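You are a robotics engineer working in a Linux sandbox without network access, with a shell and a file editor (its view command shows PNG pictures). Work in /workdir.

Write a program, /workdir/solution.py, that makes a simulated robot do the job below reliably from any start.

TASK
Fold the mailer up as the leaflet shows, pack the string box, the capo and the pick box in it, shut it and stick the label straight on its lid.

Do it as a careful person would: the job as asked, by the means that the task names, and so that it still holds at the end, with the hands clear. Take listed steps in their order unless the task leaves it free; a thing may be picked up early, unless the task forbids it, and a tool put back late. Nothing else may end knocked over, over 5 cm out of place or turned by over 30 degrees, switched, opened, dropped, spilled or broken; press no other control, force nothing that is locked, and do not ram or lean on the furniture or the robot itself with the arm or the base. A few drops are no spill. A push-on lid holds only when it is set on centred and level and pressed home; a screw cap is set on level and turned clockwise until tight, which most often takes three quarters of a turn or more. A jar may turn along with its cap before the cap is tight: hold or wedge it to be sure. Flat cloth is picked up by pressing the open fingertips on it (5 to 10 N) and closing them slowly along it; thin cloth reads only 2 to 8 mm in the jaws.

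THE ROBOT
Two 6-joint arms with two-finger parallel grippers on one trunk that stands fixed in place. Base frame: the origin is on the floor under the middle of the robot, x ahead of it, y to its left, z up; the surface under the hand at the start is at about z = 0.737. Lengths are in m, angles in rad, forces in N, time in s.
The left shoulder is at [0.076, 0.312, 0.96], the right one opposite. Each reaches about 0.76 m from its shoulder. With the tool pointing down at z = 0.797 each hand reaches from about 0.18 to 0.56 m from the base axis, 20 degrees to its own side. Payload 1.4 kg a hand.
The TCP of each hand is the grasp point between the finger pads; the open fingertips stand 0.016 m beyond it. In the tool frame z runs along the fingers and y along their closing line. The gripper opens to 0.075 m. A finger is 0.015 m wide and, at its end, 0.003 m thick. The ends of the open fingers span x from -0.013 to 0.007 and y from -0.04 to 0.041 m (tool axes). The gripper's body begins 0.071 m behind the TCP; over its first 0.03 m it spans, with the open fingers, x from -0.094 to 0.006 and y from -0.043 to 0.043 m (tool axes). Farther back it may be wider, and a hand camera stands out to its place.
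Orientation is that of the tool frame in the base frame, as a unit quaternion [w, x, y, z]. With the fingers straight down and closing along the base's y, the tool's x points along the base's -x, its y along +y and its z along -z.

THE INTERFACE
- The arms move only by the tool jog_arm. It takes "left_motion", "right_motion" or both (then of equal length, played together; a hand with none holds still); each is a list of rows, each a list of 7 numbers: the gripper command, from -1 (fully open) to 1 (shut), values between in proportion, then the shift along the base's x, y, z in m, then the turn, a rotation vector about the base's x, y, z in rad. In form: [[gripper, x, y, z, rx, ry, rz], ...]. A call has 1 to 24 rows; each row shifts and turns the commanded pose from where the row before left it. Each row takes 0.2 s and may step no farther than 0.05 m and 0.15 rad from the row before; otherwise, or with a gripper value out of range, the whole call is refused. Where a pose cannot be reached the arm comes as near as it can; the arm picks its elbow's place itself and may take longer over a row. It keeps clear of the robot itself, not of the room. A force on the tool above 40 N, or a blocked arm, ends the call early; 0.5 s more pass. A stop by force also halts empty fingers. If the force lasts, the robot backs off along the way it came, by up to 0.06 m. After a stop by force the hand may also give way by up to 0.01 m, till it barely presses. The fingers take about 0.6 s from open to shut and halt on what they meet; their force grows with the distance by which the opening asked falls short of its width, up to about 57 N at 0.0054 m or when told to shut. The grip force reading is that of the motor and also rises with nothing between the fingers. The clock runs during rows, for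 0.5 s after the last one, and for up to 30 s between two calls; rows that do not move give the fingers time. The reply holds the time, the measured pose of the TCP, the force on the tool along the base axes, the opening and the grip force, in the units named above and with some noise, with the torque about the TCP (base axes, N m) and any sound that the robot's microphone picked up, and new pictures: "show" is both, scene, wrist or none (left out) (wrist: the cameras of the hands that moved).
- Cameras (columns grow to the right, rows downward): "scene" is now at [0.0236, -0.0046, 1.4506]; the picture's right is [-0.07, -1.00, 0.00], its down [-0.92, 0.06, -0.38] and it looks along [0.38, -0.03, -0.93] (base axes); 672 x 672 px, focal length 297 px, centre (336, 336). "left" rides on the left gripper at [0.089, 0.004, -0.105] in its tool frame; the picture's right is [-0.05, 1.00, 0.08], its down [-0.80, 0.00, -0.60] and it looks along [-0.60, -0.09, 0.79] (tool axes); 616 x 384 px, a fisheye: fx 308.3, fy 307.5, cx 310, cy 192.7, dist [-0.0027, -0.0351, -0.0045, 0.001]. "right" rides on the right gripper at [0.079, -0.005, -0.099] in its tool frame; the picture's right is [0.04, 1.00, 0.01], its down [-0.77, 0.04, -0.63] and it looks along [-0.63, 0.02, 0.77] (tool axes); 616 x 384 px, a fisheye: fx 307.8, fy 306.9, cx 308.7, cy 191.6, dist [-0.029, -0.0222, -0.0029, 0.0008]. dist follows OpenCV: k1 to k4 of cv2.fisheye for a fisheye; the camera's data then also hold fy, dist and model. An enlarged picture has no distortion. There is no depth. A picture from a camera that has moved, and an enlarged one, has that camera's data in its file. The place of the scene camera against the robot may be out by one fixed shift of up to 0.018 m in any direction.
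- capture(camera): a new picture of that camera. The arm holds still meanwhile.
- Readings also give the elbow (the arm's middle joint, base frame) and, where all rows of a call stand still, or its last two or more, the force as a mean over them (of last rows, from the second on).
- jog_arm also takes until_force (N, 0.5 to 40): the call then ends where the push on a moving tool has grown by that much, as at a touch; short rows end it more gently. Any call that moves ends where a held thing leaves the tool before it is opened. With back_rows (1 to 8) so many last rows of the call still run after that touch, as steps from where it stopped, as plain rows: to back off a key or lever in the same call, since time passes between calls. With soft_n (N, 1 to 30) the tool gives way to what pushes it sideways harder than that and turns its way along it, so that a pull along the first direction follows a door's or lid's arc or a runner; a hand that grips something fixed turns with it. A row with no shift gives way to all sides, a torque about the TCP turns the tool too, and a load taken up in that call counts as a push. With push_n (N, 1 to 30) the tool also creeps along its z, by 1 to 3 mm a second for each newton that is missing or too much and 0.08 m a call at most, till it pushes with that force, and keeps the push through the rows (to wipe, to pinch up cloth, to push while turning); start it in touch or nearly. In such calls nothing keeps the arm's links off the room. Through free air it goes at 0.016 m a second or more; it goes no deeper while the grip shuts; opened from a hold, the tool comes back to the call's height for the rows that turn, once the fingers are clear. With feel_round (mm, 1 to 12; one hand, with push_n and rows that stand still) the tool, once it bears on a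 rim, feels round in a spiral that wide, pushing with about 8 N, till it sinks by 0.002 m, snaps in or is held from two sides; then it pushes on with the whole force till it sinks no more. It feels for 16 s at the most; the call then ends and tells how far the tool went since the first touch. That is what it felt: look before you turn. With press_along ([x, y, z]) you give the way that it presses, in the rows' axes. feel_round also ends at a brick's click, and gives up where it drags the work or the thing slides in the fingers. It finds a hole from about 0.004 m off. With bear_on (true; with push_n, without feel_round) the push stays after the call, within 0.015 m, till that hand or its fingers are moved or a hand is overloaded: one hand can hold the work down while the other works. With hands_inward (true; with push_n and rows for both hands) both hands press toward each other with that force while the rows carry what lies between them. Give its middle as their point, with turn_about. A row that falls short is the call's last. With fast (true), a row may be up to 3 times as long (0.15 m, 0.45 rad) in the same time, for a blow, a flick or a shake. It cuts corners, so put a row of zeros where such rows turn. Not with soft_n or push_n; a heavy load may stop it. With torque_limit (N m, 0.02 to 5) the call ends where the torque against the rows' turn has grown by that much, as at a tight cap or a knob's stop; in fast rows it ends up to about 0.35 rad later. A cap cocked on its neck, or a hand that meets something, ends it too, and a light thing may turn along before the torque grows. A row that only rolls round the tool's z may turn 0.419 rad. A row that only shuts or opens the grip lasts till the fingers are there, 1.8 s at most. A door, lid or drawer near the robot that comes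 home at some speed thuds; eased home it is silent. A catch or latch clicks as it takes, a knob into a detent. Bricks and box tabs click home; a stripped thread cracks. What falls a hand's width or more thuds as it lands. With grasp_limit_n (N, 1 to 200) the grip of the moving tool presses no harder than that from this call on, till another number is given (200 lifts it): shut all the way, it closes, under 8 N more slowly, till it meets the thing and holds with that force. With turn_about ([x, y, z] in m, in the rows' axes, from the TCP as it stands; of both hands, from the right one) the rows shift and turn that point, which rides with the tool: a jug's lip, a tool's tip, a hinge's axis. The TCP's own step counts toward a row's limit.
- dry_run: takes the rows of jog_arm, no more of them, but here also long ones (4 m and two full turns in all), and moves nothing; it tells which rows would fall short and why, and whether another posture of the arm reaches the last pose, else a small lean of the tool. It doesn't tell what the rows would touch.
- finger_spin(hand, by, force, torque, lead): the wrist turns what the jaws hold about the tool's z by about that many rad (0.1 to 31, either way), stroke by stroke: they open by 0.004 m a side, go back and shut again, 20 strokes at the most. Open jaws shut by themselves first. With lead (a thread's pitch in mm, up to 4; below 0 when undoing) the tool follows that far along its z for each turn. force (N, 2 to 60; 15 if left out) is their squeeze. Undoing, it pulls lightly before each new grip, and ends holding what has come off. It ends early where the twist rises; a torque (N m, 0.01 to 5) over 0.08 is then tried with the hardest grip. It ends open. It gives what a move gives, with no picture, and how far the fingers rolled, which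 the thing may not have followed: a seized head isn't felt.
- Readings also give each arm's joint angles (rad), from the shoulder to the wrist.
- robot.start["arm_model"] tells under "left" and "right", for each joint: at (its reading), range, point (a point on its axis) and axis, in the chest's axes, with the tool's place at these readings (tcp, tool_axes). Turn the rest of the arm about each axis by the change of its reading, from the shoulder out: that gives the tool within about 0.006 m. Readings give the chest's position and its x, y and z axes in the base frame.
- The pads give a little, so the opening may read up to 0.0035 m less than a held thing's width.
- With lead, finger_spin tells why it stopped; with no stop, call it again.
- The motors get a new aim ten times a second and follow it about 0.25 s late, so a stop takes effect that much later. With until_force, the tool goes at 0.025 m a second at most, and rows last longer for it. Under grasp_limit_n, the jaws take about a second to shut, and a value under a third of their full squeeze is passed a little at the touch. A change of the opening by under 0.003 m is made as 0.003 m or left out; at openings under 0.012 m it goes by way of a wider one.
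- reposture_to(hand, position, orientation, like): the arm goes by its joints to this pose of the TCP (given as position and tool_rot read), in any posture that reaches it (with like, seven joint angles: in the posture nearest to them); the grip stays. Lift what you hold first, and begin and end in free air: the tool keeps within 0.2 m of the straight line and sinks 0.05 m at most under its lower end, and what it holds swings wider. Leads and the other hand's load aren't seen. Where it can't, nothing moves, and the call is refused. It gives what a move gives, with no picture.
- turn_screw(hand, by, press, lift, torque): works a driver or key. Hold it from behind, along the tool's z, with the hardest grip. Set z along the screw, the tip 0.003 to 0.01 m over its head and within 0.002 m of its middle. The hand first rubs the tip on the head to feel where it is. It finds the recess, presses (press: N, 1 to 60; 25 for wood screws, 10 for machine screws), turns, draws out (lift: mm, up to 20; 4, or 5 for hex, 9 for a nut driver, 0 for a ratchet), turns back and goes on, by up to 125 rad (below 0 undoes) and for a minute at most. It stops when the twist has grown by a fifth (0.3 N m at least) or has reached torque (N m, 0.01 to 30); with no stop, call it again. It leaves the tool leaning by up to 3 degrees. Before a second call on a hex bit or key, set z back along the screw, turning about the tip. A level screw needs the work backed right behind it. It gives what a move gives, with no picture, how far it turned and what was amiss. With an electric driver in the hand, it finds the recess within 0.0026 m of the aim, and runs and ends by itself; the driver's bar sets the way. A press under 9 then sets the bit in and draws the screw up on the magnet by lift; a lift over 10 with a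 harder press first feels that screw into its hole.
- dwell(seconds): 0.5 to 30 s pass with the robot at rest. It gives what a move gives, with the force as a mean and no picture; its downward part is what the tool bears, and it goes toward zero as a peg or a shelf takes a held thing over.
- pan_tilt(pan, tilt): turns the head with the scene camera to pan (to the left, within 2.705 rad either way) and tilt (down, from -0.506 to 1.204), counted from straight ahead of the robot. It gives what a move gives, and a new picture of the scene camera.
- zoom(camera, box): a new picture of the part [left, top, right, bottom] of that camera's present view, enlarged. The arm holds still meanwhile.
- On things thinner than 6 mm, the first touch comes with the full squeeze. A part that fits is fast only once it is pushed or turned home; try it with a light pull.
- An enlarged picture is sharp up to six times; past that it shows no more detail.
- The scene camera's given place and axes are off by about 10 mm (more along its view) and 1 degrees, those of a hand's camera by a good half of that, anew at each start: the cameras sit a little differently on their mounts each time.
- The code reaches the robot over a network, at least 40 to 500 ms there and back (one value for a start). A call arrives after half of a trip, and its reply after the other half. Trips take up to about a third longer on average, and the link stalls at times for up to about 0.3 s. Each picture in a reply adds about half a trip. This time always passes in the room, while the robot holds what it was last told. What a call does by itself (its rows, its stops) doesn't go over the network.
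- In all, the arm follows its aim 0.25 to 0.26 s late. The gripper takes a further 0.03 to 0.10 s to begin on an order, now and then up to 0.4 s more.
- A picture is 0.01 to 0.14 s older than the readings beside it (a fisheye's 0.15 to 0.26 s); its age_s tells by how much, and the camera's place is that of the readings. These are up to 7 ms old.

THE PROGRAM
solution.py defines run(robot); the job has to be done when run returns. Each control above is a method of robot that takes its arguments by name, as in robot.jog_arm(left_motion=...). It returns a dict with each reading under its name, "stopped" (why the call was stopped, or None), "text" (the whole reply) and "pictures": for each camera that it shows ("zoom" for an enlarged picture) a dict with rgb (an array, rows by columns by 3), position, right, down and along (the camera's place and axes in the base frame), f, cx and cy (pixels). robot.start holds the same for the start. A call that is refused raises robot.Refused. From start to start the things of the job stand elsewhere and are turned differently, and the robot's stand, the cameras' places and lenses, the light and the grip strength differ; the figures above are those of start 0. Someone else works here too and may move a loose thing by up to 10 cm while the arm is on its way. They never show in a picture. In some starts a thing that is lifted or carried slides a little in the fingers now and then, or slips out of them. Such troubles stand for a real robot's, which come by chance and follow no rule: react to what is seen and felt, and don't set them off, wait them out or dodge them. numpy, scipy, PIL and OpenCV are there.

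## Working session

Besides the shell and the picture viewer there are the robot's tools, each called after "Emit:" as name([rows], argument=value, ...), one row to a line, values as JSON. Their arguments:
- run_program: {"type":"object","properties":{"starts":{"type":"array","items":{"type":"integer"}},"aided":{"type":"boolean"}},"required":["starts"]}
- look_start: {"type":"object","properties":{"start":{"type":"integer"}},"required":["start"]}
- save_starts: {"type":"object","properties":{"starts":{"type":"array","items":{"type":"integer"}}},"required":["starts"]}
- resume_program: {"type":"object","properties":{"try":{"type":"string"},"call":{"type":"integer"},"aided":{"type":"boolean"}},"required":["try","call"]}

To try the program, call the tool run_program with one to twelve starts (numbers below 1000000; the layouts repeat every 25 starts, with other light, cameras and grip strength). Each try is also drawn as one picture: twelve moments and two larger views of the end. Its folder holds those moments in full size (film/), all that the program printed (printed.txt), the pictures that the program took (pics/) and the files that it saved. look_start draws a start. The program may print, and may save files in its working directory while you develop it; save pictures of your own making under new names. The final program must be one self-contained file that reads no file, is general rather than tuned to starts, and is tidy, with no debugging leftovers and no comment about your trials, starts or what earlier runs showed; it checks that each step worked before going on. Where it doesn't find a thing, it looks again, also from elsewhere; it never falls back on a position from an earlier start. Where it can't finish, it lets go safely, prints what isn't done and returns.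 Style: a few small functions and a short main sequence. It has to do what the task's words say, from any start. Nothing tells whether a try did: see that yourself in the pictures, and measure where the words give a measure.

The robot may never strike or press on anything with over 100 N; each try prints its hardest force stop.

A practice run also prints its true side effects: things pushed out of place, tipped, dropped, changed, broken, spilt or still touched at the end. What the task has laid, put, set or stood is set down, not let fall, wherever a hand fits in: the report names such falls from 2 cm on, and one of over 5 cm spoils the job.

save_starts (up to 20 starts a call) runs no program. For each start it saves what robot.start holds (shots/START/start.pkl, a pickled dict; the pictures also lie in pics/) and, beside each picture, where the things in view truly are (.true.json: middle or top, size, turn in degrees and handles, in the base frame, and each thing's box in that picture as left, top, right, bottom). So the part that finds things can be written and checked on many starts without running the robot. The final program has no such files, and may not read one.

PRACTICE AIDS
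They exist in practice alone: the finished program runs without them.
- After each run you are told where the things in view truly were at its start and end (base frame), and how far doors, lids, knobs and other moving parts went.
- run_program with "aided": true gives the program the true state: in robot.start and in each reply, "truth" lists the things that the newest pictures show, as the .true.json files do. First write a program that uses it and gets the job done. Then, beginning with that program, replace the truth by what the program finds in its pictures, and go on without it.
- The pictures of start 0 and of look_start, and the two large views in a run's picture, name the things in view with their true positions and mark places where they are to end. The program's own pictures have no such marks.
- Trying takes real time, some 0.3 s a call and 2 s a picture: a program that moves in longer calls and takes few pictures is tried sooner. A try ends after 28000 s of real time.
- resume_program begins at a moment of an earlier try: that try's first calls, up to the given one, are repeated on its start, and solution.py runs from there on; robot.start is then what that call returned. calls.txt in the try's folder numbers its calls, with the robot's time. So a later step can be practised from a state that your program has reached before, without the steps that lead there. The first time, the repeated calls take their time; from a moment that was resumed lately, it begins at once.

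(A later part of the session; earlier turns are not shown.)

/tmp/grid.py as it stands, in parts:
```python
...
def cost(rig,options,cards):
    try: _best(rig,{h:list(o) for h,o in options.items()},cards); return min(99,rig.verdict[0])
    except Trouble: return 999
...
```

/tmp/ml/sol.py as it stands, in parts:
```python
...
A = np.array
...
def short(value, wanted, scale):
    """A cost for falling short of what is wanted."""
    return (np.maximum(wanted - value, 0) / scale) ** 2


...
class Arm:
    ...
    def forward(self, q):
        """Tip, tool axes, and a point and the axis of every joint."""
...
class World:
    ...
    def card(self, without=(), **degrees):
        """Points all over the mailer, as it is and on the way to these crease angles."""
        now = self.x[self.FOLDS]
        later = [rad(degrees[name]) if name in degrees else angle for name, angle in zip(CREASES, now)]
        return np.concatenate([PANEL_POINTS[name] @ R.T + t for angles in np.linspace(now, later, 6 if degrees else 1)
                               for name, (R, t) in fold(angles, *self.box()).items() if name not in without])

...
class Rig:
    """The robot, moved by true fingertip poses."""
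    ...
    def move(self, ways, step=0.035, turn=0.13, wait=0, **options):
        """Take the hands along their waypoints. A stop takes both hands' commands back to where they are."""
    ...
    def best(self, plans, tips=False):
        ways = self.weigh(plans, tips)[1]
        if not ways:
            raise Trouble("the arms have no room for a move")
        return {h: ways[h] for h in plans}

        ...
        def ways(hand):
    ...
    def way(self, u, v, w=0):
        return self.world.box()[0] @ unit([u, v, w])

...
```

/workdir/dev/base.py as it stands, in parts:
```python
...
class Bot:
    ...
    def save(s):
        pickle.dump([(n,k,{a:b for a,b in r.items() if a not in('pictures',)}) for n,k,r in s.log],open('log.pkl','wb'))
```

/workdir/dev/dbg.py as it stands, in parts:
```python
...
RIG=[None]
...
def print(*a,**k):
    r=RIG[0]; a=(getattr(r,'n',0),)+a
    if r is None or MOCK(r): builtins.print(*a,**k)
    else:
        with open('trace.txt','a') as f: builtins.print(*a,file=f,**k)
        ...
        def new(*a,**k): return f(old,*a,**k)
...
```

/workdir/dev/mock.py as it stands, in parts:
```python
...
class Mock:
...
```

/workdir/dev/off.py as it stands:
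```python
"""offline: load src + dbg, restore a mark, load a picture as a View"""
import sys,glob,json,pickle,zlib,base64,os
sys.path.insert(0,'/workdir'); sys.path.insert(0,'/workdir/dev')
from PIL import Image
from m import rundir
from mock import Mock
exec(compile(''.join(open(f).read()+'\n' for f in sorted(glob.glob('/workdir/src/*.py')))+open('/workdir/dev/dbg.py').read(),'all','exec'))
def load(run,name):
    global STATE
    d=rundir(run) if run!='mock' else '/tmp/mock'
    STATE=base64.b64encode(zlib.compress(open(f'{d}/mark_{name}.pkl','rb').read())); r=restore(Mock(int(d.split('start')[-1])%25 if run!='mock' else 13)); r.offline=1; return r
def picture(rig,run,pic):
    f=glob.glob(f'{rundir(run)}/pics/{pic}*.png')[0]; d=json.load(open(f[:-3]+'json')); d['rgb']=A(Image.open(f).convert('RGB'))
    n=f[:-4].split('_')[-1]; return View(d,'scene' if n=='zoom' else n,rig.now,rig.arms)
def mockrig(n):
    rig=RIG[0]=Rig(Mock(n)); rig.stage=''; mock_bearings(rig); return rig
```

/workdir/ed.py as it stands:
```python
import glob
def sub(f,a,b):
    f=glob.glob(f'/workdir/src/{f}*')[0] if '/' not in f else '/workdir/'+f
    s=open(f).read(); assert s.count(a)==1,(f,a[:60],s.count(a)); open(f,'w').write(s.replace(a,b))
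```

```bash
cd /workdir; ls runs/098_start0 | head -100; cat runs/098_start0/trace.txt | cut -c1-200
```

```text
calls.txt
film
film.png
mark_0.pkl
mark_130.pkl
mark_180.pkl
mark_225.pkl
mark_254.pkl
mark_270.pkl
mark_288.pkl
mark_303.pkl
mark_318.pkl
mark_335.pkl
mark_351.pkl
mark_368.pkl
mark_385.pkl
mark_76.pkl
mark_77.pkl
ov_003_s.jpg
ov_016_l.jpg
ov_019_l.jpg
ov_022_l.jpg
ov_025_l.jpg
ov_029_l.jpg
ov_032_l.jpg
ov_035_l.jpg
ov_038_l.jpg
ov_041_r.jpg
ov_044_r.jpg
ov_048_r.jpg
ov_051_r.jpg
ov_054_r.jpg
ov_058_r.jpg
ov_061_r.jpg
ov_064_r.jpg
ov_066_s.jpg
ov_077_s.jpg
ov_080_s.jpg
ov_090_s.jpg
ov_092_s.jpg
ov_101_s.jpg
ov_104_s.jpg
ov_115_s.jpg
ov_118_s.jpg
ov_129_s.jpg
ov_130_s.jpg
ov_132_s.jpg
ov_142_s.jpg
ov_144_s.jpg
ov_150_l.jpg
ov_180_s.jpg
ov_182_s.jpg
ov_191_l.jpg
ov_225_s.jpg
ov_227_s.jpg
ov_233_l.jpg
ov_254_s.jpg
ov_256_s.jpg
ov_262_l.jpg
ov_270_s.jpg
ov_272_s.jpg
ov_278_l.jpg
ov_288_s.jpg
ov_290_s.jpg
ov_296_l.jpg
ov_303_s.jpg
ov_305_s.jpg
ov_311_l.jpg
ov_318_s.jpg
ov_320_s.jpg
ov_328_r.jpg
ov_335_s.jpg
ov_337_s.jpg
ov_344_r.jpg
ov_351_s.jpg
ov_353_s.jpg
ov_360_r.jpg
ov_368_s.jpg
ov_370_s.jpg
ov_377_r.jpg
ov_385_s.jpg
pics
printed.txt
solution.py
trace.txt
3    see scene 0.89 n 319 [13.8 -5.7 -1. ] err [-7  6  0]
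5   locate label err [-9.5  7.6  6.6] -1.3 tilt 0
7   locate string box err [-4.6  4.1  6.2] -0.2 tilt 0
9   locate pick box err [-4.6  3.5  5.2] -0.3 tilt 0
11   locate capo err [-5.8  3.6  6.2] -0.9 tilt 0
16    see left 0.99 n 167 [  4.6 -11.5  -0.5] err [-3 -5  0]
19    see left 0.93 n 114 [ 2.6  3.4 -0.1] err [ 0 -2 -1]
41    see right 0.84 n 197 [-2.6 -0.8 -0.2] err [-2 -1  0]
76   bearings (0.402 -0.107 -33) err [1 0 1] 
76   table [ 240.  -110.   737.8] leaflet [735.   15.  737.8]
77   look (0.402 -0.107 -33) err [1 0 1] 
77 - turning the blank 0 t=107
77   MOVE to (0.422 -0.037 -58) crowd [0.1 0.  0.  0.  0. ]
77   best 4 l[-40 150  21] t0@-180 c@93 | r[ 70 -88  21] t0@-180 c@-147
90    see scene 0.94 n 317 [  8.8 -17.5   5.4] err [1 0 0]
90   look (0.410 -0.060 -45) err [1 0 0] 
90   MOVE to (0.420 -0.040 -63) crowd [0. 0. 0. 0. 0.]
90   best 5 l[-70  88  21] t0@-180 c@165 | r[ 70 -88  21] t0@-180 c@165
101    see scene 0.93 n 317 [-1.8 -0.6  3. ] err [1 0 0]
101   look (0.415 -0.044 -53) err [1 0 0] 
101   MOVE to (0.425 -0.044 -67) crowd [0. 0. 0. 0. 0.]
101   best 5 l[-125    0   21] t0@-180 c@-67 | r[125   0  21] t0@-180 c@-7
115   look (0.419 -0.045 -62) err [1 0 0] 
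115   MOVE to (0.430 -0.040 -82) crowd [0. 0. 0. 0. 0.]
115   best 4 l[-125    0   21] t0@-180 c@122 | r[125   0  21] t0@-180 c@2
129    see scene 0.93 n 317 [ 0.9 -4.9  1.9] err [1 0 0]
129   look (0.419 -0.042 -73) err [1 0 0] 
130   look (0.419 -0.042 -73) err [1 0 0] 
130 - raising the front wall 0 t=199
130   MOVE to (0.430 -0.060 -98) crowd [0.  0.  0.  0.  0.2]
130   best 4 l[-125    0   21] t0@-180 c@-167 | r[125   0  21] t0@-180 c@-167
142    see scene 0.92 n 317 [ 0.6 -3.6  1.7] err [1 0 0]
142   look (0.425 -0.055 -89) err [1 0 0] 
142   plan 5 5s l[-134  -82   25] t6@-180 c@-90 | r[ 20 -48  21] t15@-47 c@-108
180   look (0.425 -0.055 -89) err [1 0 0] fearL=0~13 front=0~13
180 - raising the front wall 1 t=285
180   plan 1 2s l[ -19 -106   55] t40@-141 c@165 | r[40 10 21] t30@-1 c@-91
225   look (0.426 -0.055 -89) err [1 0 1] fearL=9~-4 fearR=-12~0 front=18~87
225 - raising the back wall 0 t=341
225   plan 0 1s l[-134   82   25] t10@-127 c@-89 | r[20 48 21] t15@-61 c@-122
254    see scene 0.64 n 442 [-0.9 -0.2 -0. ] err [0 1 1]
254   look (0.425 -0.054 -89) err [0 1 1] back=0~20 fearL=9~-4 fearR=-12~0 front=87
254 - raising the back wall 1 t=393
254   plan 0 1s l[-160  193   53] t64@-161 c@-75 | r[  0 -15  21] t30@-121 c@-154
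256    see scene 0.63 n 315 [-0.1  0.1 -0.1] err [0 1 1]
262    see left 0.60 n 97 [-1.1  2.6  0.8] err [-1  3  1]
270    see scene 0.66 n 440 [1.2 0.1 0.7] err [0 0 1]
270   look (0.425 -0.055 -89) err [0 0 1] back=19~51 bearL=9~7 fearL=-3 fearR=-12~0
270 - raising the back wall 2 t=425
270   plan 1 1s l[-106  208  124] t80@-166 c@-76 | r[186   0  21] t30@-91 c@-124
272    see scene 0.64 n 402 [ 0.2 -0.2  0.1] err [1 0 1]
278    see left 0.48 n 81 [0. 0. 0.] err [ 0 -1  0]
288    see scene 0.63 n 440 [-1.   1.4  0.5] err [ 1 -1  0]
288   look (0.416 -0.054 -86) err [ 1 -1  0] back=19~79 fearR=-12~0 wingL=2
288 - folding the left front ear in 0 t=466
288   plan 0 0s l[-137 -120   58] t25@180 c@-37 | r[40  0 21] t15@-64 c@-95
290    see scene 0.57 n 277 [-0.   0.1  0. ] err [1 0 0]
303    see scene 0.59 n 435 [-1.9  0.8  0.1] err [ 0 -1  0]
303   look (0.415 -0.054 -86) err [ 0 -1  0] back=79 fearL=-3~92 fearR=-12~0 front=85
303 - folding the left back ear in 0 t=494
303   plan 0 0s l[-151   91   56] t25@180 c@-37 | r[40  0 21] t30@-34 c@-68
305    see scene 0.61 n 316 [ 0.   0.1 -0.1] err [ 0 -1  0]
311    see left 0.54 n 107 [0. 0. 0.] err [ 0 -1  0]
318    see scene 0.66 n 405 [ 0.7  0.6 -0.1] err [0 0 0]
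318   look (0.416 -0.053 -86) err [0 0 0] back=77~71 bearL=4~96 fearL=-3~92 fearR=-12~0 front=78
318 - folding the right front ear in 0 t=521
318   plan 0 0s r[ 144 -108   54] t25@0 c@-66 | l[-40   0  21] t15@-124 c@-93
320    see scene 0.57 n 237 [-0.2 -0.1  0.3] err [0 0 1]
328    see right 0.66 n 181 [-0.   0.6 -0.1] err [0 1 0]
335    see scene 0.68 n 402 [ 0.8 -0.8  0.7] err [1 1 1]
335   look (0.417 -0.050 -86) err [1 1 1] back=68~71 bearL=92~95 fearL=92 fearR=92~-1
335 - folding the right front ear in 1 t=550
335   plan 0 0s r[ 142 -115   50] t25@0 c@-66 | l[-40   0  21] t15@-154 c@-93
337    see scene 0.62 n 231 [-0.1 -0.2  0.2] err [0 0 1]
351    see scene 0.67 n 409 [ 0.6  1.1 -0.5] err [0 0 0]
351   look (0.417 -0.046 -87) err [0 0 0] bearL=74~95 fearR=99~-0 front=76
351 - folding the right front ear in 2 t=581
351   plan 0 0s r[ 142 -116   50] t25@0 c@-65 | l[-40   0  21] t15@-153 c@-92
353    see scene 0.65 n 235 [ 0.1 -0.1  0. ] err [0 0 0]
368    see scene 0.68 n 405 [ 0.9 -1.2 -0.3] err [1 1 0]
368   look (0.418 -0.043 -87) err [1 1 0] bearL=74~96 fearR=103~-1
368 - folding the right front ear in 3 t=614
368   plan 0 0s r[ 139 -126   45] t25@0 c@177 | l[-40   0  21] t15@177 c@-152
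377    see right 0.53 n 68 [0. 0. 0.] err [1 0 0]
385    see scene 0.68 n 404 [-0.   0.4 -0.2] err [1 0 0]
385   look (0.418 -0.043 -87) err [1 0 0] bearL=74~95 fearR=103~-1 front=73
385 ERROR FAILED folding the right front ear in: Trouble('folding the right front ear in does not work') [('fold_ear', 1538), ('persist', 1327)]
385 END FAILED folding the right front ear in: Trouble('folding the right front ear in does not work') t=650 real 886 cpu 37
```

```bash
cd /workdir; python3 m.py 098_start0 672 2 './ov_254*' './ov_288*' './ov_335*' './ov_385*'
```

```text
runs/098_start0 4 (1344, 1344)
```

View /tmp/a.png

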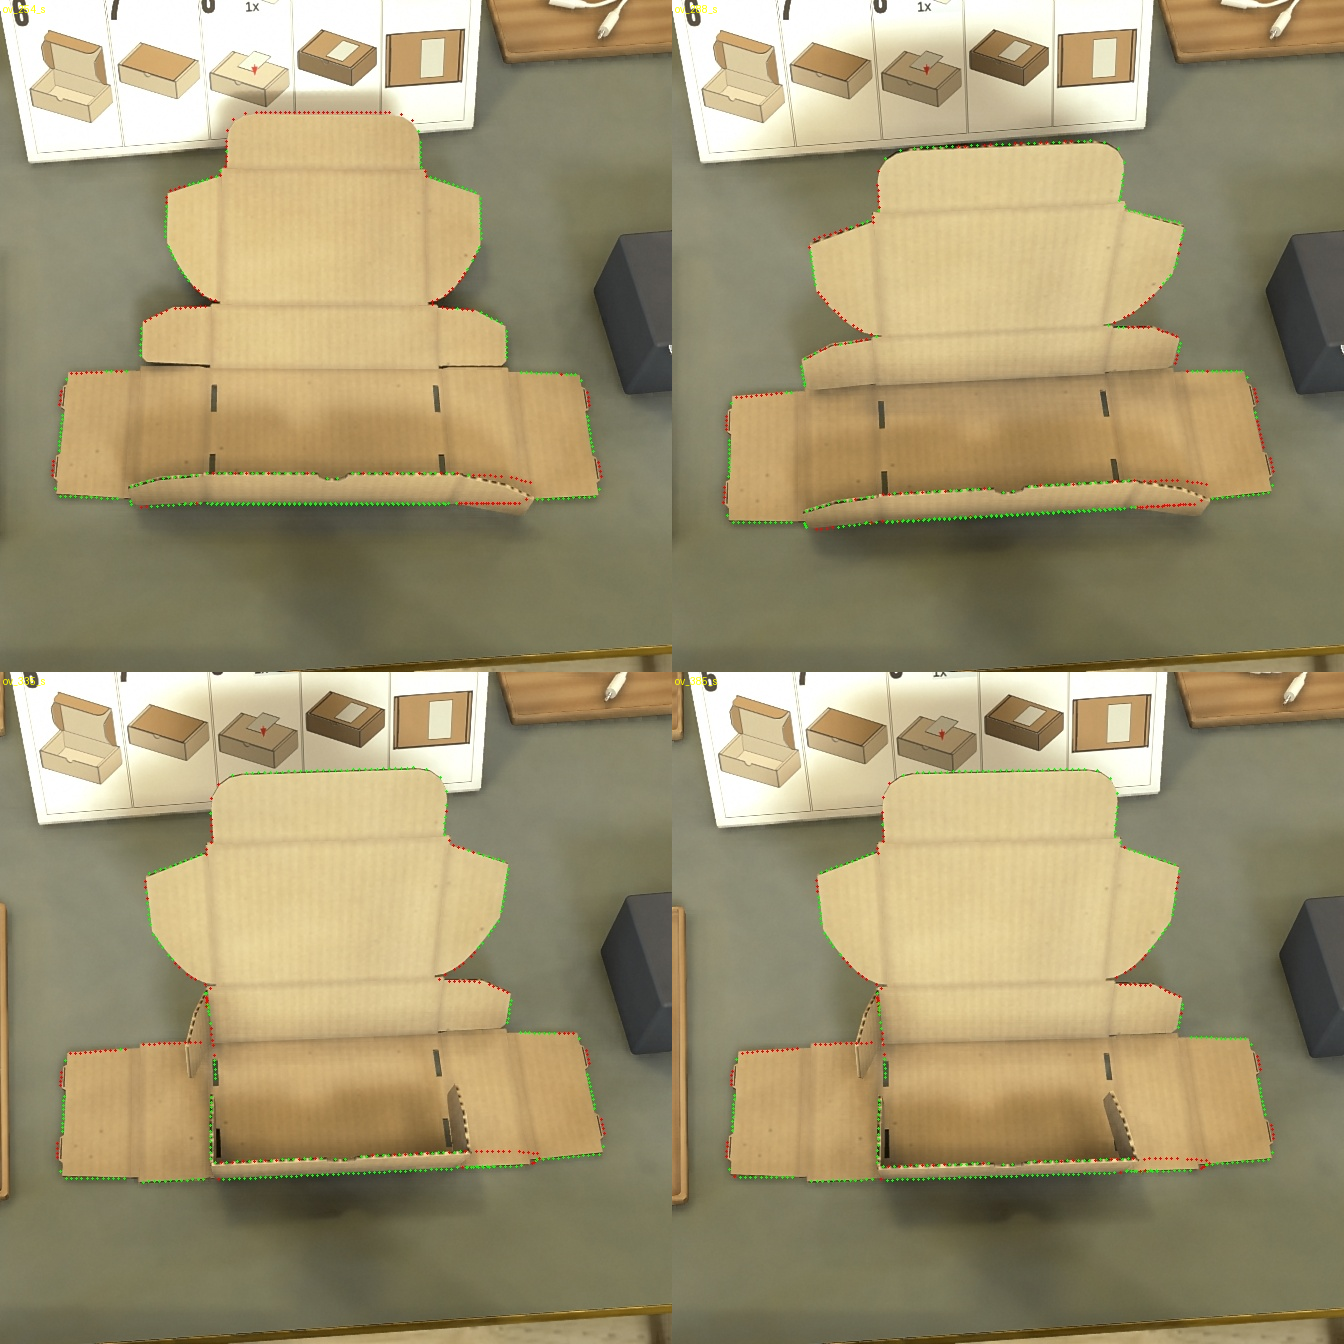

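```bash
cd /workdir; cat runs/098_start3/trace.txt runs/098_start9/trace.txt | cut -c1-300; ls runs/098_start3/pics | head -40 | tr '\n' ' '; python3 - <<'E'
from PIL import Image
import glob
fs=[f'shots/{n}/pics/000_scene.png' for n in (3,9)]+sorted(glob.glob('runs/098_start3/film/*'))[-3:]+sorted(glob.glob('runs/098_start3/pics/*zoom.png'))[1:2]
M=Image.new('RGB',(1500,1000))
for i,f in enumerate(fs):
    im=Image.open(f).convert('RGB'); im.thumbnail((500,500)); M.paste(im,(i%3*500,i//3*500))
M.save('/tmp/a.png'); print(fs)
E
```

```text
3    see scene 0.98 n 308 [ -7.6 -16.3   1.7] err [ 4 -7  0]
28 ERROR FAILED finding the things: Trouble('the label is not to be seen') [('get_bearings', 1058), ('survey', 1002), ('locate', 983)]
28 END FAILED finding the things: Trouble('the label is not to be seen') t=18 real 36 cpu 5
2   !  ['right hand out of reach, approached as far as the arm can: row 5 (row 5: the arm would meet the robo']
2 ERROR FAILED finding the things: Trouble('an arm was stopped on its way') [('get_bearings', 1057), ('find_blank', 1026), ('park', 864), ('travel', 855), ('move', 755)]
2 END FAILED finding the things: Trouble('an arm was stopped on its way') t=4 real 5 cpu 1
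000_left.json 000_left.png 000_right.json 000_right.png 000_scene.json 000_scene.png 001_scene.json 001_scene.png 003_zoom.json 003_zoom.png 005_zoom.json 005_zoom.png 006_zoom.json 006_zoom.png 007_zoom.json 007_zoom.png 010_zoom.json 010_zoom.png 011_zoom.json 011_zoom.png 012_zoom.json 012_zoom.png 013_zoom.json 013_zoom.png 014_zoom.json 014_zoom.png 015_zoom.json 015_zoom.png 017_zoom.json 017_zoom.png 018_zoom.json 018_zoom.png 020_zoom.json 020_zoom.png 021_zoom.json 021_zoom.png 022_zoom.json 022_zoom.png 023_zoom.json 023_zoom.png ['shots/3/pics/000_scene.png', 'shots/9/pics/000_scene.png', 'runs/098_start3/film/09_15s.png', 'runs/098_start3/film/10_19s.png', 'runs/098_start3/film/11_19s.png', 'runs/098_start3/pics/005_zoom.png']
```

View /tmp/a.png

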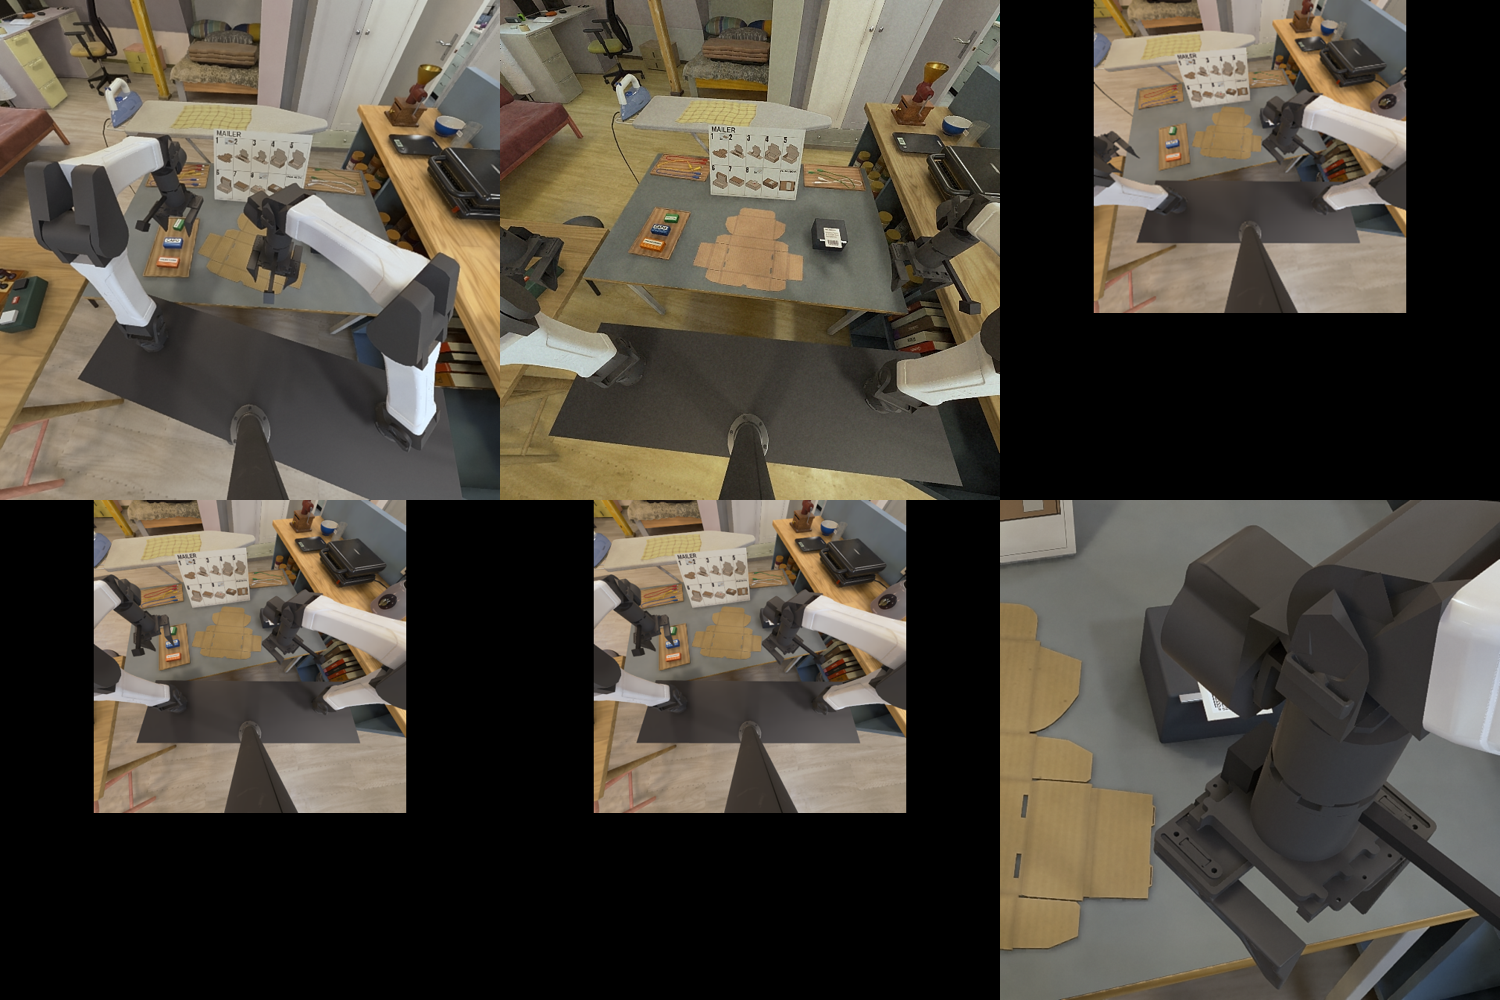

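```bash
cd /workdir; tail -n +9 runs/098_start16/trace.txt | cut -c1-220; echo; tail -n 22 runs/098_start12/trace.txt | cut -c1-200; echo; tail -n 12 runs/098_start5/trace.txt | cut -c1-200; sed -n 125,140p runs/098_start16/calls.txt | cut -c1-200; cat runs/098_start16/printed.txt | head
```

```text
68   table [290.  -15.  749.5] leaflet [775.  105.  749.5]
69   look (0.458 -0.008 -65) err [0 1 0] 
69 - raising the front wall 0 t=96
69   MOVE to (0.450 0.060 -90) crowd [7.2 0.  0.  0.  0. ]
69   best 4 l[-125    0   21] t0@-180 c@-175 | r[125   0  21] t0@-180 c@5
81   look (0.443 0.046 -82) err [0 0 0] 
81   plan 8 5s l[-134  -82   25] t6@180 c@-90 | r[ 20 -48  21] t15@5 c@-114
106   look (0.443 0.046 -82) err [0 0 0] fearL=9 front=0~18
106 - raising the front wall 1 t=169
106   plan 0 1s l[ -19 -105   59] t40@-141 c@165 | r[40 10 21] t30@-8 c@-98
130   ! stopped in row 1 (right hand): the force on the tool passed its limit at 40 N (the reading []
130 raising the front wall: an arm was stopped on its way
135    see scene 0.86 n 315 [12.7 -3.   4. ] err [0 0 0]
135   look (0.478 0.047 -84) err [0 0 0] front=16~66
135 - raising the front wall 2 t=208
135   plan 0 1s l[-19 -77  89] t33@-158 c@172 | r[40 10 21] t30@-6 c@-96
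162   look (0.477 0.045 -84) err [0 0 0] fearL=10~-2 front=65~97
162 - raising the back wall 0 t=250
162   plan 0 1s l[-134   82   25] t10@-127 c@-89 | r[20 48 21] t15@-66 c@-127
164    see scene 0.69 n 282 [-0.1  0.4 -0.1] err [0 0 0]
203    see scene 0.60 n 463 [-1.   1.7 -0.1] err [0 0 0]
203   look (0.477 0.046 -84) err [0 0 0] back=0~18 bearL=0~12 fearL=10~-2 front=65~98
203 - raising the back wall 1 t=316
203   plan 0 9s l[-160  197   40] t54@-149 c@-71 | r[20 10 21] t43@-96 c@-96
205    see scene 0.65 n 300 [-0.1  0.1 -0.1] err [0 0 0]
211    see left 0.43 n 102 [0. 0. 0.] err [-3 -1  0]
219    see scene 0.60 n 445 [-0.  -0.5 -0.2] err [0 0 1]
219   look (0.480 0.048 -84) err [0 0 1] back=18~52 bearL=10~1 fearL=10~-2 front=65~98
219 - raising the back wall 2 t=357
219   MOVE to (0.450 0.020 -74) crowd [0. 0. 0. 0. 0.]
219   best 6 l[-55   0  21] t15@144 c@-126 | r[125   0  21] t0@-180 c@-96
221    see scene 0.60 n 281 [-0.2  0.1 -0.1] err [0 0 0]
233    see scene 0.60 n 446 [-0.7  1.  -0.8] err [0 0 0]
233   look (0.461 0.030 -79) err [0 0 0] back=50 bearL=10~2 fearL=10~-2 front=65~98
233   plan 0 3s l[-106  210  123] t68@-166 c@-78 | r[186   0  21] t0@-180 c@-96
235    see scene 0.56 n 417 [-0.1  0.1 -0.1] err [0 0 0]
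244    see left 0.59 n 85 [ 1.9  1.4 -0.8] err [ 2  1 -1]
254    see scene 0.68 n 440 [-1.4  1.3 -0.1] err [1 1 0]
254   look (0.459 0.030 -79) err [1 1 0] back=50~80 bearL=10~0 fearL=10~-2 front=65~99 wingL=3~0
254 - folding the left front ear in 0 t=421
254   plan 0 0s l[-143 -100   68] t25@-180 c@-44 | r[40  0 21] t15@-71 c@-102
256    see scene 0.67 n 252 [-0.1  0.4 -0. ] err [1 1 0]
270    see scene 0.50 n 433 [0. 0. 0.] err [0 0 0]
271    see scene 0.41 n 428 [0. 0. 0.] err [-15   0   0]
271   look (0.458 0.029 -79) err [0 0 0] back=78~81 bearL=10~-0 fearL=10~90 front=65~99
271 ERROR FAILED folding the left front ear in: Trouble('the mailer is not to be made out') [('fold_ear', 1538), ('persist', 1324), ('is_in', 1536), ('look', 1082)]
271 END FAILED folding the left front ear in: Trouble('the mailer is not to be made out') t=449 real 675 cpu 37

231   plan 0 1s l[-106  130  179] t55@171 c@-96 | r[186   0  21] t30@-98 c@-132
233    see scene 0.61 n 397 [ 0.   0.2 -0. ] err [-2  0  0]
239    see left 0.39 n 182 [0. 0. 0.] err [-3 -1  0]
247    see scene 0.53 n 456 [0. 0. 0.] err [-4 -1 -1]
248    see scene 0.57 n 443 [0.9 0.5 0.4] err [-3 -1  0]
248   look (0.392 0.022 -81) err [-3 -1  0] back=20~90 bearL=9~-2 fearR=-8~0 wingR=-11~0
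248 - folding the left front ear in 0 t=422
248   plan 0 0s l[-147  -92   60] t25@180 c@171 | r[40  0 21] t30@-69 c@-102
250    see scene 0.27 n 266 [0. 0. 0.] err [-4 -8 -2]
250 folding the left front ear in: it is not seen where it was
254    see scene 0.55 n 443 [0. 0. 0.] err [-1 -2 -1]
255    see scene 0.59 n 446 [-1.6  0.9  0.6] err [-2 -1  0]
255   look (0.394 0.029 -79) err [-2 -1  0] back=82~89 bearL=9~-2 fearR=-8~0 front=83~86 wingR=-11~0
255 - folding the left front ear in 0 t=440
255   plan 0 0s l[-149  -90   60] t25@180 c@168 | r[40  0 21] t30@-71 c@-104
257    see scene 0.68 n 266 [ 0.2 -0.2  0.1] err [-2 -1  0]
263    see left 0.40 n 205 [0. 0. 0.] err [-4 -2  0]
270    see scene 0.48 n 436 [0. 0. 0.] err [-2  1  0]
271    see scene 0.48 n 390 [0. 0. 0.] err [-2 -2  0]
271   look (0.394 0.029 -79) err [-5 -2  0] back=82~89 bearL=9~-2 fearL=-3~90 fearR=-8~0 lid=11~2 wingR=-11~0
271 ERROR FAILED folding the left front ear in: Trouble('the mailer is not to be made out') [('fold_ear', 1538), ('persist', 1324), ('is_in', 1536), ('look', 1082)]
271 END FAILED folding the left front ear in: Trouble('the mailer is not to be made out') t=472 real 692 cpu 41

401 - folding the right front ear in 2 t=656
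401   plan 0 0s r[ 136 -135   47] t25@-0 c@-95 | l[-40   0  21] t15@-95 c@-64
403    see scene 0.63 n 261 [-0.1 -0.3  0.1] err [-1  0  0]
417    see scene 0.60 n 402 [ 0.3 -1.  -0.1] err [-1  0  0]
417   look (0.450 -0.021 -85) err [-1  0  0] back=70~80 bearL=86~95 fearR=104~-1 lid=9~-5
417 - folding the right front ear in 3 t=688
417   plan 0 0s r[ 133 -143   41] t25@0 c@-95 | l[-40   0  21] t15@-95 c@-64
419    see scene 0.55 n 231 [ 0.  -0.1  0.1] err [-1  0  0]
433    see scene 0.60 n 403 [ 0.2 -1.6  0. ] err [0 0 0]
433   look (0.450 -0.021 -85) err [0 0 0] back=70~80 bearL=86~95 fearR=104~-1 front=74~72 lid=9~-5
433 ERROR FAILED folding the right front ear in: Trouble('folding the right front ear in does not work') [('fold_ear', 1538), ('persist', 1327)]
433 END FAILED folding the right front ear in: Trouble('folding the right front ear in does not work') t=723 real 988 cpu 46
125 194.8 s jog_arm
126 195.6 s jog_arm
127 196.4 s jog_arm
128 197.2 s jog_arm
129 198.0 s jog_arm
130 199.0 s jog_arm
131 201.3 s jog_arm
132 202.1 s jog_arm
133 203.3 s jog_arm
134 208.4 s jog_arm
135 208.5 s zoom
136 215.1 s jog_arm
137 215.2 s zoom
138 216.1 s jog_arm
139 216.9 s jog_arm
140 218.6 s jog_arm
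```

```bash
cd /workdir; cp -r src /tmp/src_bak2; python3 - <<'E'
from ed import sub
# travel: dense rating
sub('e_','''            line = q0 + np.outer([0, 0, 0.15, 0.3, 0.5, 0.7, 0.85, 1, 1], q1 - q0)
            for lift, aside, fold_in in product((0, 0.07, 0.15, 0.25, 0.4, 0.6), (0, 0.15, 0.35), (0, 0.5, 1)):
                detour = A([-aside, -lift * (1 + fold_in), lift * fold_in * 1.2, 0, 0, 0])
                q = np.clip(line + np.outer([0.5, *[1] * 7, 0.5], detour),
                            np.minimum(line, arm.range[:, 0] + 0.15), np.maximum(line, arm.range[:, 1] - 0.15))
                yield 4 * np.abs(detour).sum(), [*map(Pose, *arm.forward(q)[:2], [a.gap] * 2 + [b.gap] * 7), b]
''','''            line = q0 + np.outer(np.interp(range(1, 27), (4, 23), (0, 1)), q1 - q0)
            for lift, aside, fold_in in product((0, 0.07, 0.15, 0.25, 0.4, 0.6), (0, 0.15, 0.35), (0, 0.5, 1)):
                detour = A([-aside, -lift * (1 + fold_in), lift * fold_in * 1.2, 0, 0, 0])
                q = np.clip(line + np.outer(np.interp(range(1, 27), (0, 6, 21, 27), (0, 1, 1, 0)), detour),
                            np.minimum(line, arm.range[:, 0] + 0.15), np.maximum(line, arm.range[:, 1] - 0.15))
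                yield 4 * np.abs(detour).sum(), [*map(Pose, *arm.forward(q)[:2], [a.gap] * 12 + [b.gap] * 14), b]
''')
sub('e_','''            self.move(self.best({h: (list(ways(h)), self.world.card()) for h in moving}, tips=True), step=0.045, turn=0.145)
''','''            best = self.best({h: (list(ways(h)), self.world.card()) for h in moving}, tips=True)
            self.move({h: way[2::3] for h, way in best.items()}, step=0.045, turn=0.145)
''')
sub('e_','''        cost[fit] = short(near, 0.008, 0.005).sum(1)
''','''        cost[fit] = (short(near, 0.008, 0.005) + short(near, 0.035, 0.025) * tips).sum(1)
''')
E
cat > /tmp/t.py <<'E'
exec(open('/workdir/dev/off.py').read())
rig=RIG[0]=Rig(Mock(9)); rig.stage=''
print(rig.arms[RIGHT].range.T, rig.arms[LEFT].range.T, rig.arms[RIGHT].axes, rig.arms[LEFT].axes, rig.arms[RIGHT].points*1000)
np.set_printoptions(precision=2)
for n in range(25):
    m=Mock(n); T={t['name']:t for t in m.start['truth']}
    print(n,A(m.start['left_position']),A(m.start['right_position']),A(m.start['right_joint angles'])[[0,1,3]],'mailer',A(T['mailer']['centre'][:2]),A(T['mailer']['size'])*1000,'label',A(T['label']['centre'][:2]),T['label']['yaw'])
print(list(T))
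E
python3 /tmp/t.py
```

```text
0 [[-2.6 -1.5  0.  -1.5  0.  -2.1]
 [ 3.   2.1  3.1  1.5  3.1  2.1]] [[-2.6 -1.5  0.  -1.5  0.  -2.1]
 [ 3.   2.1  3.1  1.5  3.1  2.1]] [[ 0.  0.  1.]
 [-0.  1.  0.]
 [-0.  1.  0.]
 [-0.  1.  0.]
 [ 1.  0. -0.]
 [ 0.  0.  1.]] [[ 0.  0. -1.]
 [-0.  1.  0.]
 [-0.  1. -0.]
 [-0.  1.  0.]
 [-1. -0. -0.]
 [ 0.  0. -1.]] [[  59.9 -300.   919.2]
 [  79.9 -300.   960.1]
 [  79.9 -300.  1224.1]
 [  20.  -300.  1469.1]
 [ -19.6 -300.  1543.1]
 [  20.  -300.  1578.4]]
0 0 [0.25 0.48 1.01] [ 0.26 -0.08  1.01] [0.73 0.22 1.45] mailer [ 0.4  -0.11] [196. 123.   3.] label [ 0.48 -0.36] -83.0
0 1 [0.29 0.27 1.01] [ 0.27 -0.05  0.95] [0.78 0.32 1.55] mailer [0.5  0.04] [196. 123.   3.] label [ 0.65 -0.2 ] -86.0
0 2 [0.33 0.39 1.  ] [ 0.31 -0.36  0.96] [-0.2   0.12  1.79] mailer [0.36 0.1 ] [196. 123.   3.] label [ 0.5  -0.22] -81.0
0 3 [0.35 0.36 0.96] [0.27 0.04 0.96] [0.93 0.62 1.09] mailer [0.44 0.14] [196. 123.   3.] label [ 0.56 -0.14] -80.0
0 4 [0.29 0.42 0.96] [ 0.36 -0.29  0.96] [0.03 0.29 1.57] mailer [ 0.39 -0.2 ] [196. 123.   3.] label [ 0.33 -0.48] -108.0
0 5 [0.28 0.57 0.95] [ 0.32 -0.1   0.97] [0.59 0.36 1.43] mailer [0.46 0.02] [196. 123.   3.] label [ 0.58 -0.32] -87.0
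0 6 [0.27 0.46 0.96] [ 0.29 -0.16  0.99] [0.47 0.14 1.61] mailer [ 0.47 -0.11] [196. 123.   3.] label [ 0.47 -0.44] -97.0
0 7 [0.25 0.59 0.95] [ 0.27 -0.02  0.95] [0.82 0.4  1.45] mailer [0.34 0.01] [196. 123.   3.] label [ 0.48 -0.25] -91.0
0 8 [0.35 0.26 0.96] [ 0.32 -0.08  0.96] [0.62 0.42 1.4 ] mailer [ 0.35 -0.01] [196. 123.   3.] label [ 0.49 -0.3 ] -86.0
0 9 [0.21 0.52 1.  ] [ 0.3  -0.4   0.95] [-0.32  0.12  1.83] mailer [0.47 0.05] [196. 123.   3.] label [ 0.56 -0.27] -91.0
0 10 [0.25 0.48 1.01] [ 0.31 -0.12  0.96] [0.56 0.3  1.54] mailer [ 0.41 -0.07] [196. 123.   3.] label [ 0.43 -0.4 ] -96.0
0 11 [0.26 0.47 0.95] [ 0.36 -0.16  0.95] [0.38 0.38 1.48] mailer [ 0.38 -0.08] [196. 123.   3.] label [ 0.39 -0.41] -102.0
0 12 [0.28 0.32 0.95] [ 0.39 -0.41  0.94] [-0.28  0.47  1.38] mailer [0.39 0.04] [196. 123.   3.] label [ 0.48 -0.27] -85.0
0 13 [0.33 0.31 0.97] [ 0.27 -0.    0.97] [0.86 0.48 1.29] mailer [0.4  0.08] [196. 123.   3.] label [ 0.57 -0.27] -74.0
0 14 [0.32 0.33 1.02] [0.27 0.03 0.95] [0.92 0.6  1.16] mailer [0.39 0.11] [196. 123.   3.] label [ 0.55 -0.2 ] -84.0
0 15 [0.33 0.29 0.99] [ 0.3  -0.4   0.96] [-0.34  0.11  1.79] mailer [0.48 0.05] [196. 123.   3.] label [ 0.55 -0.29] -83.0
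0 16 [0.33 0.21 0.97] [ 0.3  -0.4   0.96] [-0.35  0.1   1.78] mailer [ 0.46 -0.01] [196. 123.   3.] label [ 0.55 -0.28] -81.0
0 17 [0.33 0.21 0.97] [ 0.31 -0.12  0.97] [0.55 0.29 1.53] mailer [ 0.36 -0.07] [196. 123.   3.] label [ 0.45 -0.31] -91.0
0 18 [0.25 0.48 0.95] [ 0.27 -0.45  0.98] [-0.51  0.08  1.75] mailer [ 0.47 -0.06] [196. 123.   3.] label [ 0.44 -0.35] -101.0
0 19 [0.31 0.46 0.97] [ 0.32 -0.35  0.96] [-0.15  0.12  1.77] mailer [0.42 0.12] [196. 123.   3.] label [ 0.52 -0.17] -78.0
0 20 [0.2  0.52 1.  ] [ 0.27 -0.04  0.96] [0.79 0.35 1.5 ] mailer [0.49 0.08] [196. 123.   3.] label [ 0.5  -0.26] -97.0
0 21 [0.26 0.59 0.96] [ 0.3  -0.41  0.95] [-0.36  0.11  1.83] mailer [0.44 0.01] [196. 123.   3.] label [ 0.48 -0.26] -100.0
0 22 [0.16 0.54 1.02] [0.27 0.02 0.96] [0.9  0.55 1.2 ] mailer [0.36 0.2 ] [196. 123.   3.] label [ 0.56 -0.07] -78.0
0 23 [0.28 0.44 1.01] [ 0.33 -0.22  0.95] [0.26 0.21 1.71] mailer [ 0.41 -0.15] [196. 123.   3.] label [ 0.39 -0.45] -103.0
0 24 [0.31 0.25 1.01] [ 0.27 -0.04  0.96] [0.79 0.34 1.52] mailer [0.42 0.06] [196. 123.   3.] label [ 0.43 -0.33] -93.0
0 ['mailer', 'string box', 'mailer inside', 'capo', 'pick box', 'label', 'mailer right back ear', 'mailer right wall top', 'mailer right inner wall', 'mailer right lid wing', 'mailer right outer wall', 'mailer back wall', 'mailer lid', 'mailer right front ear', 'mailer front wall', 'mailer tuck flap']
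```

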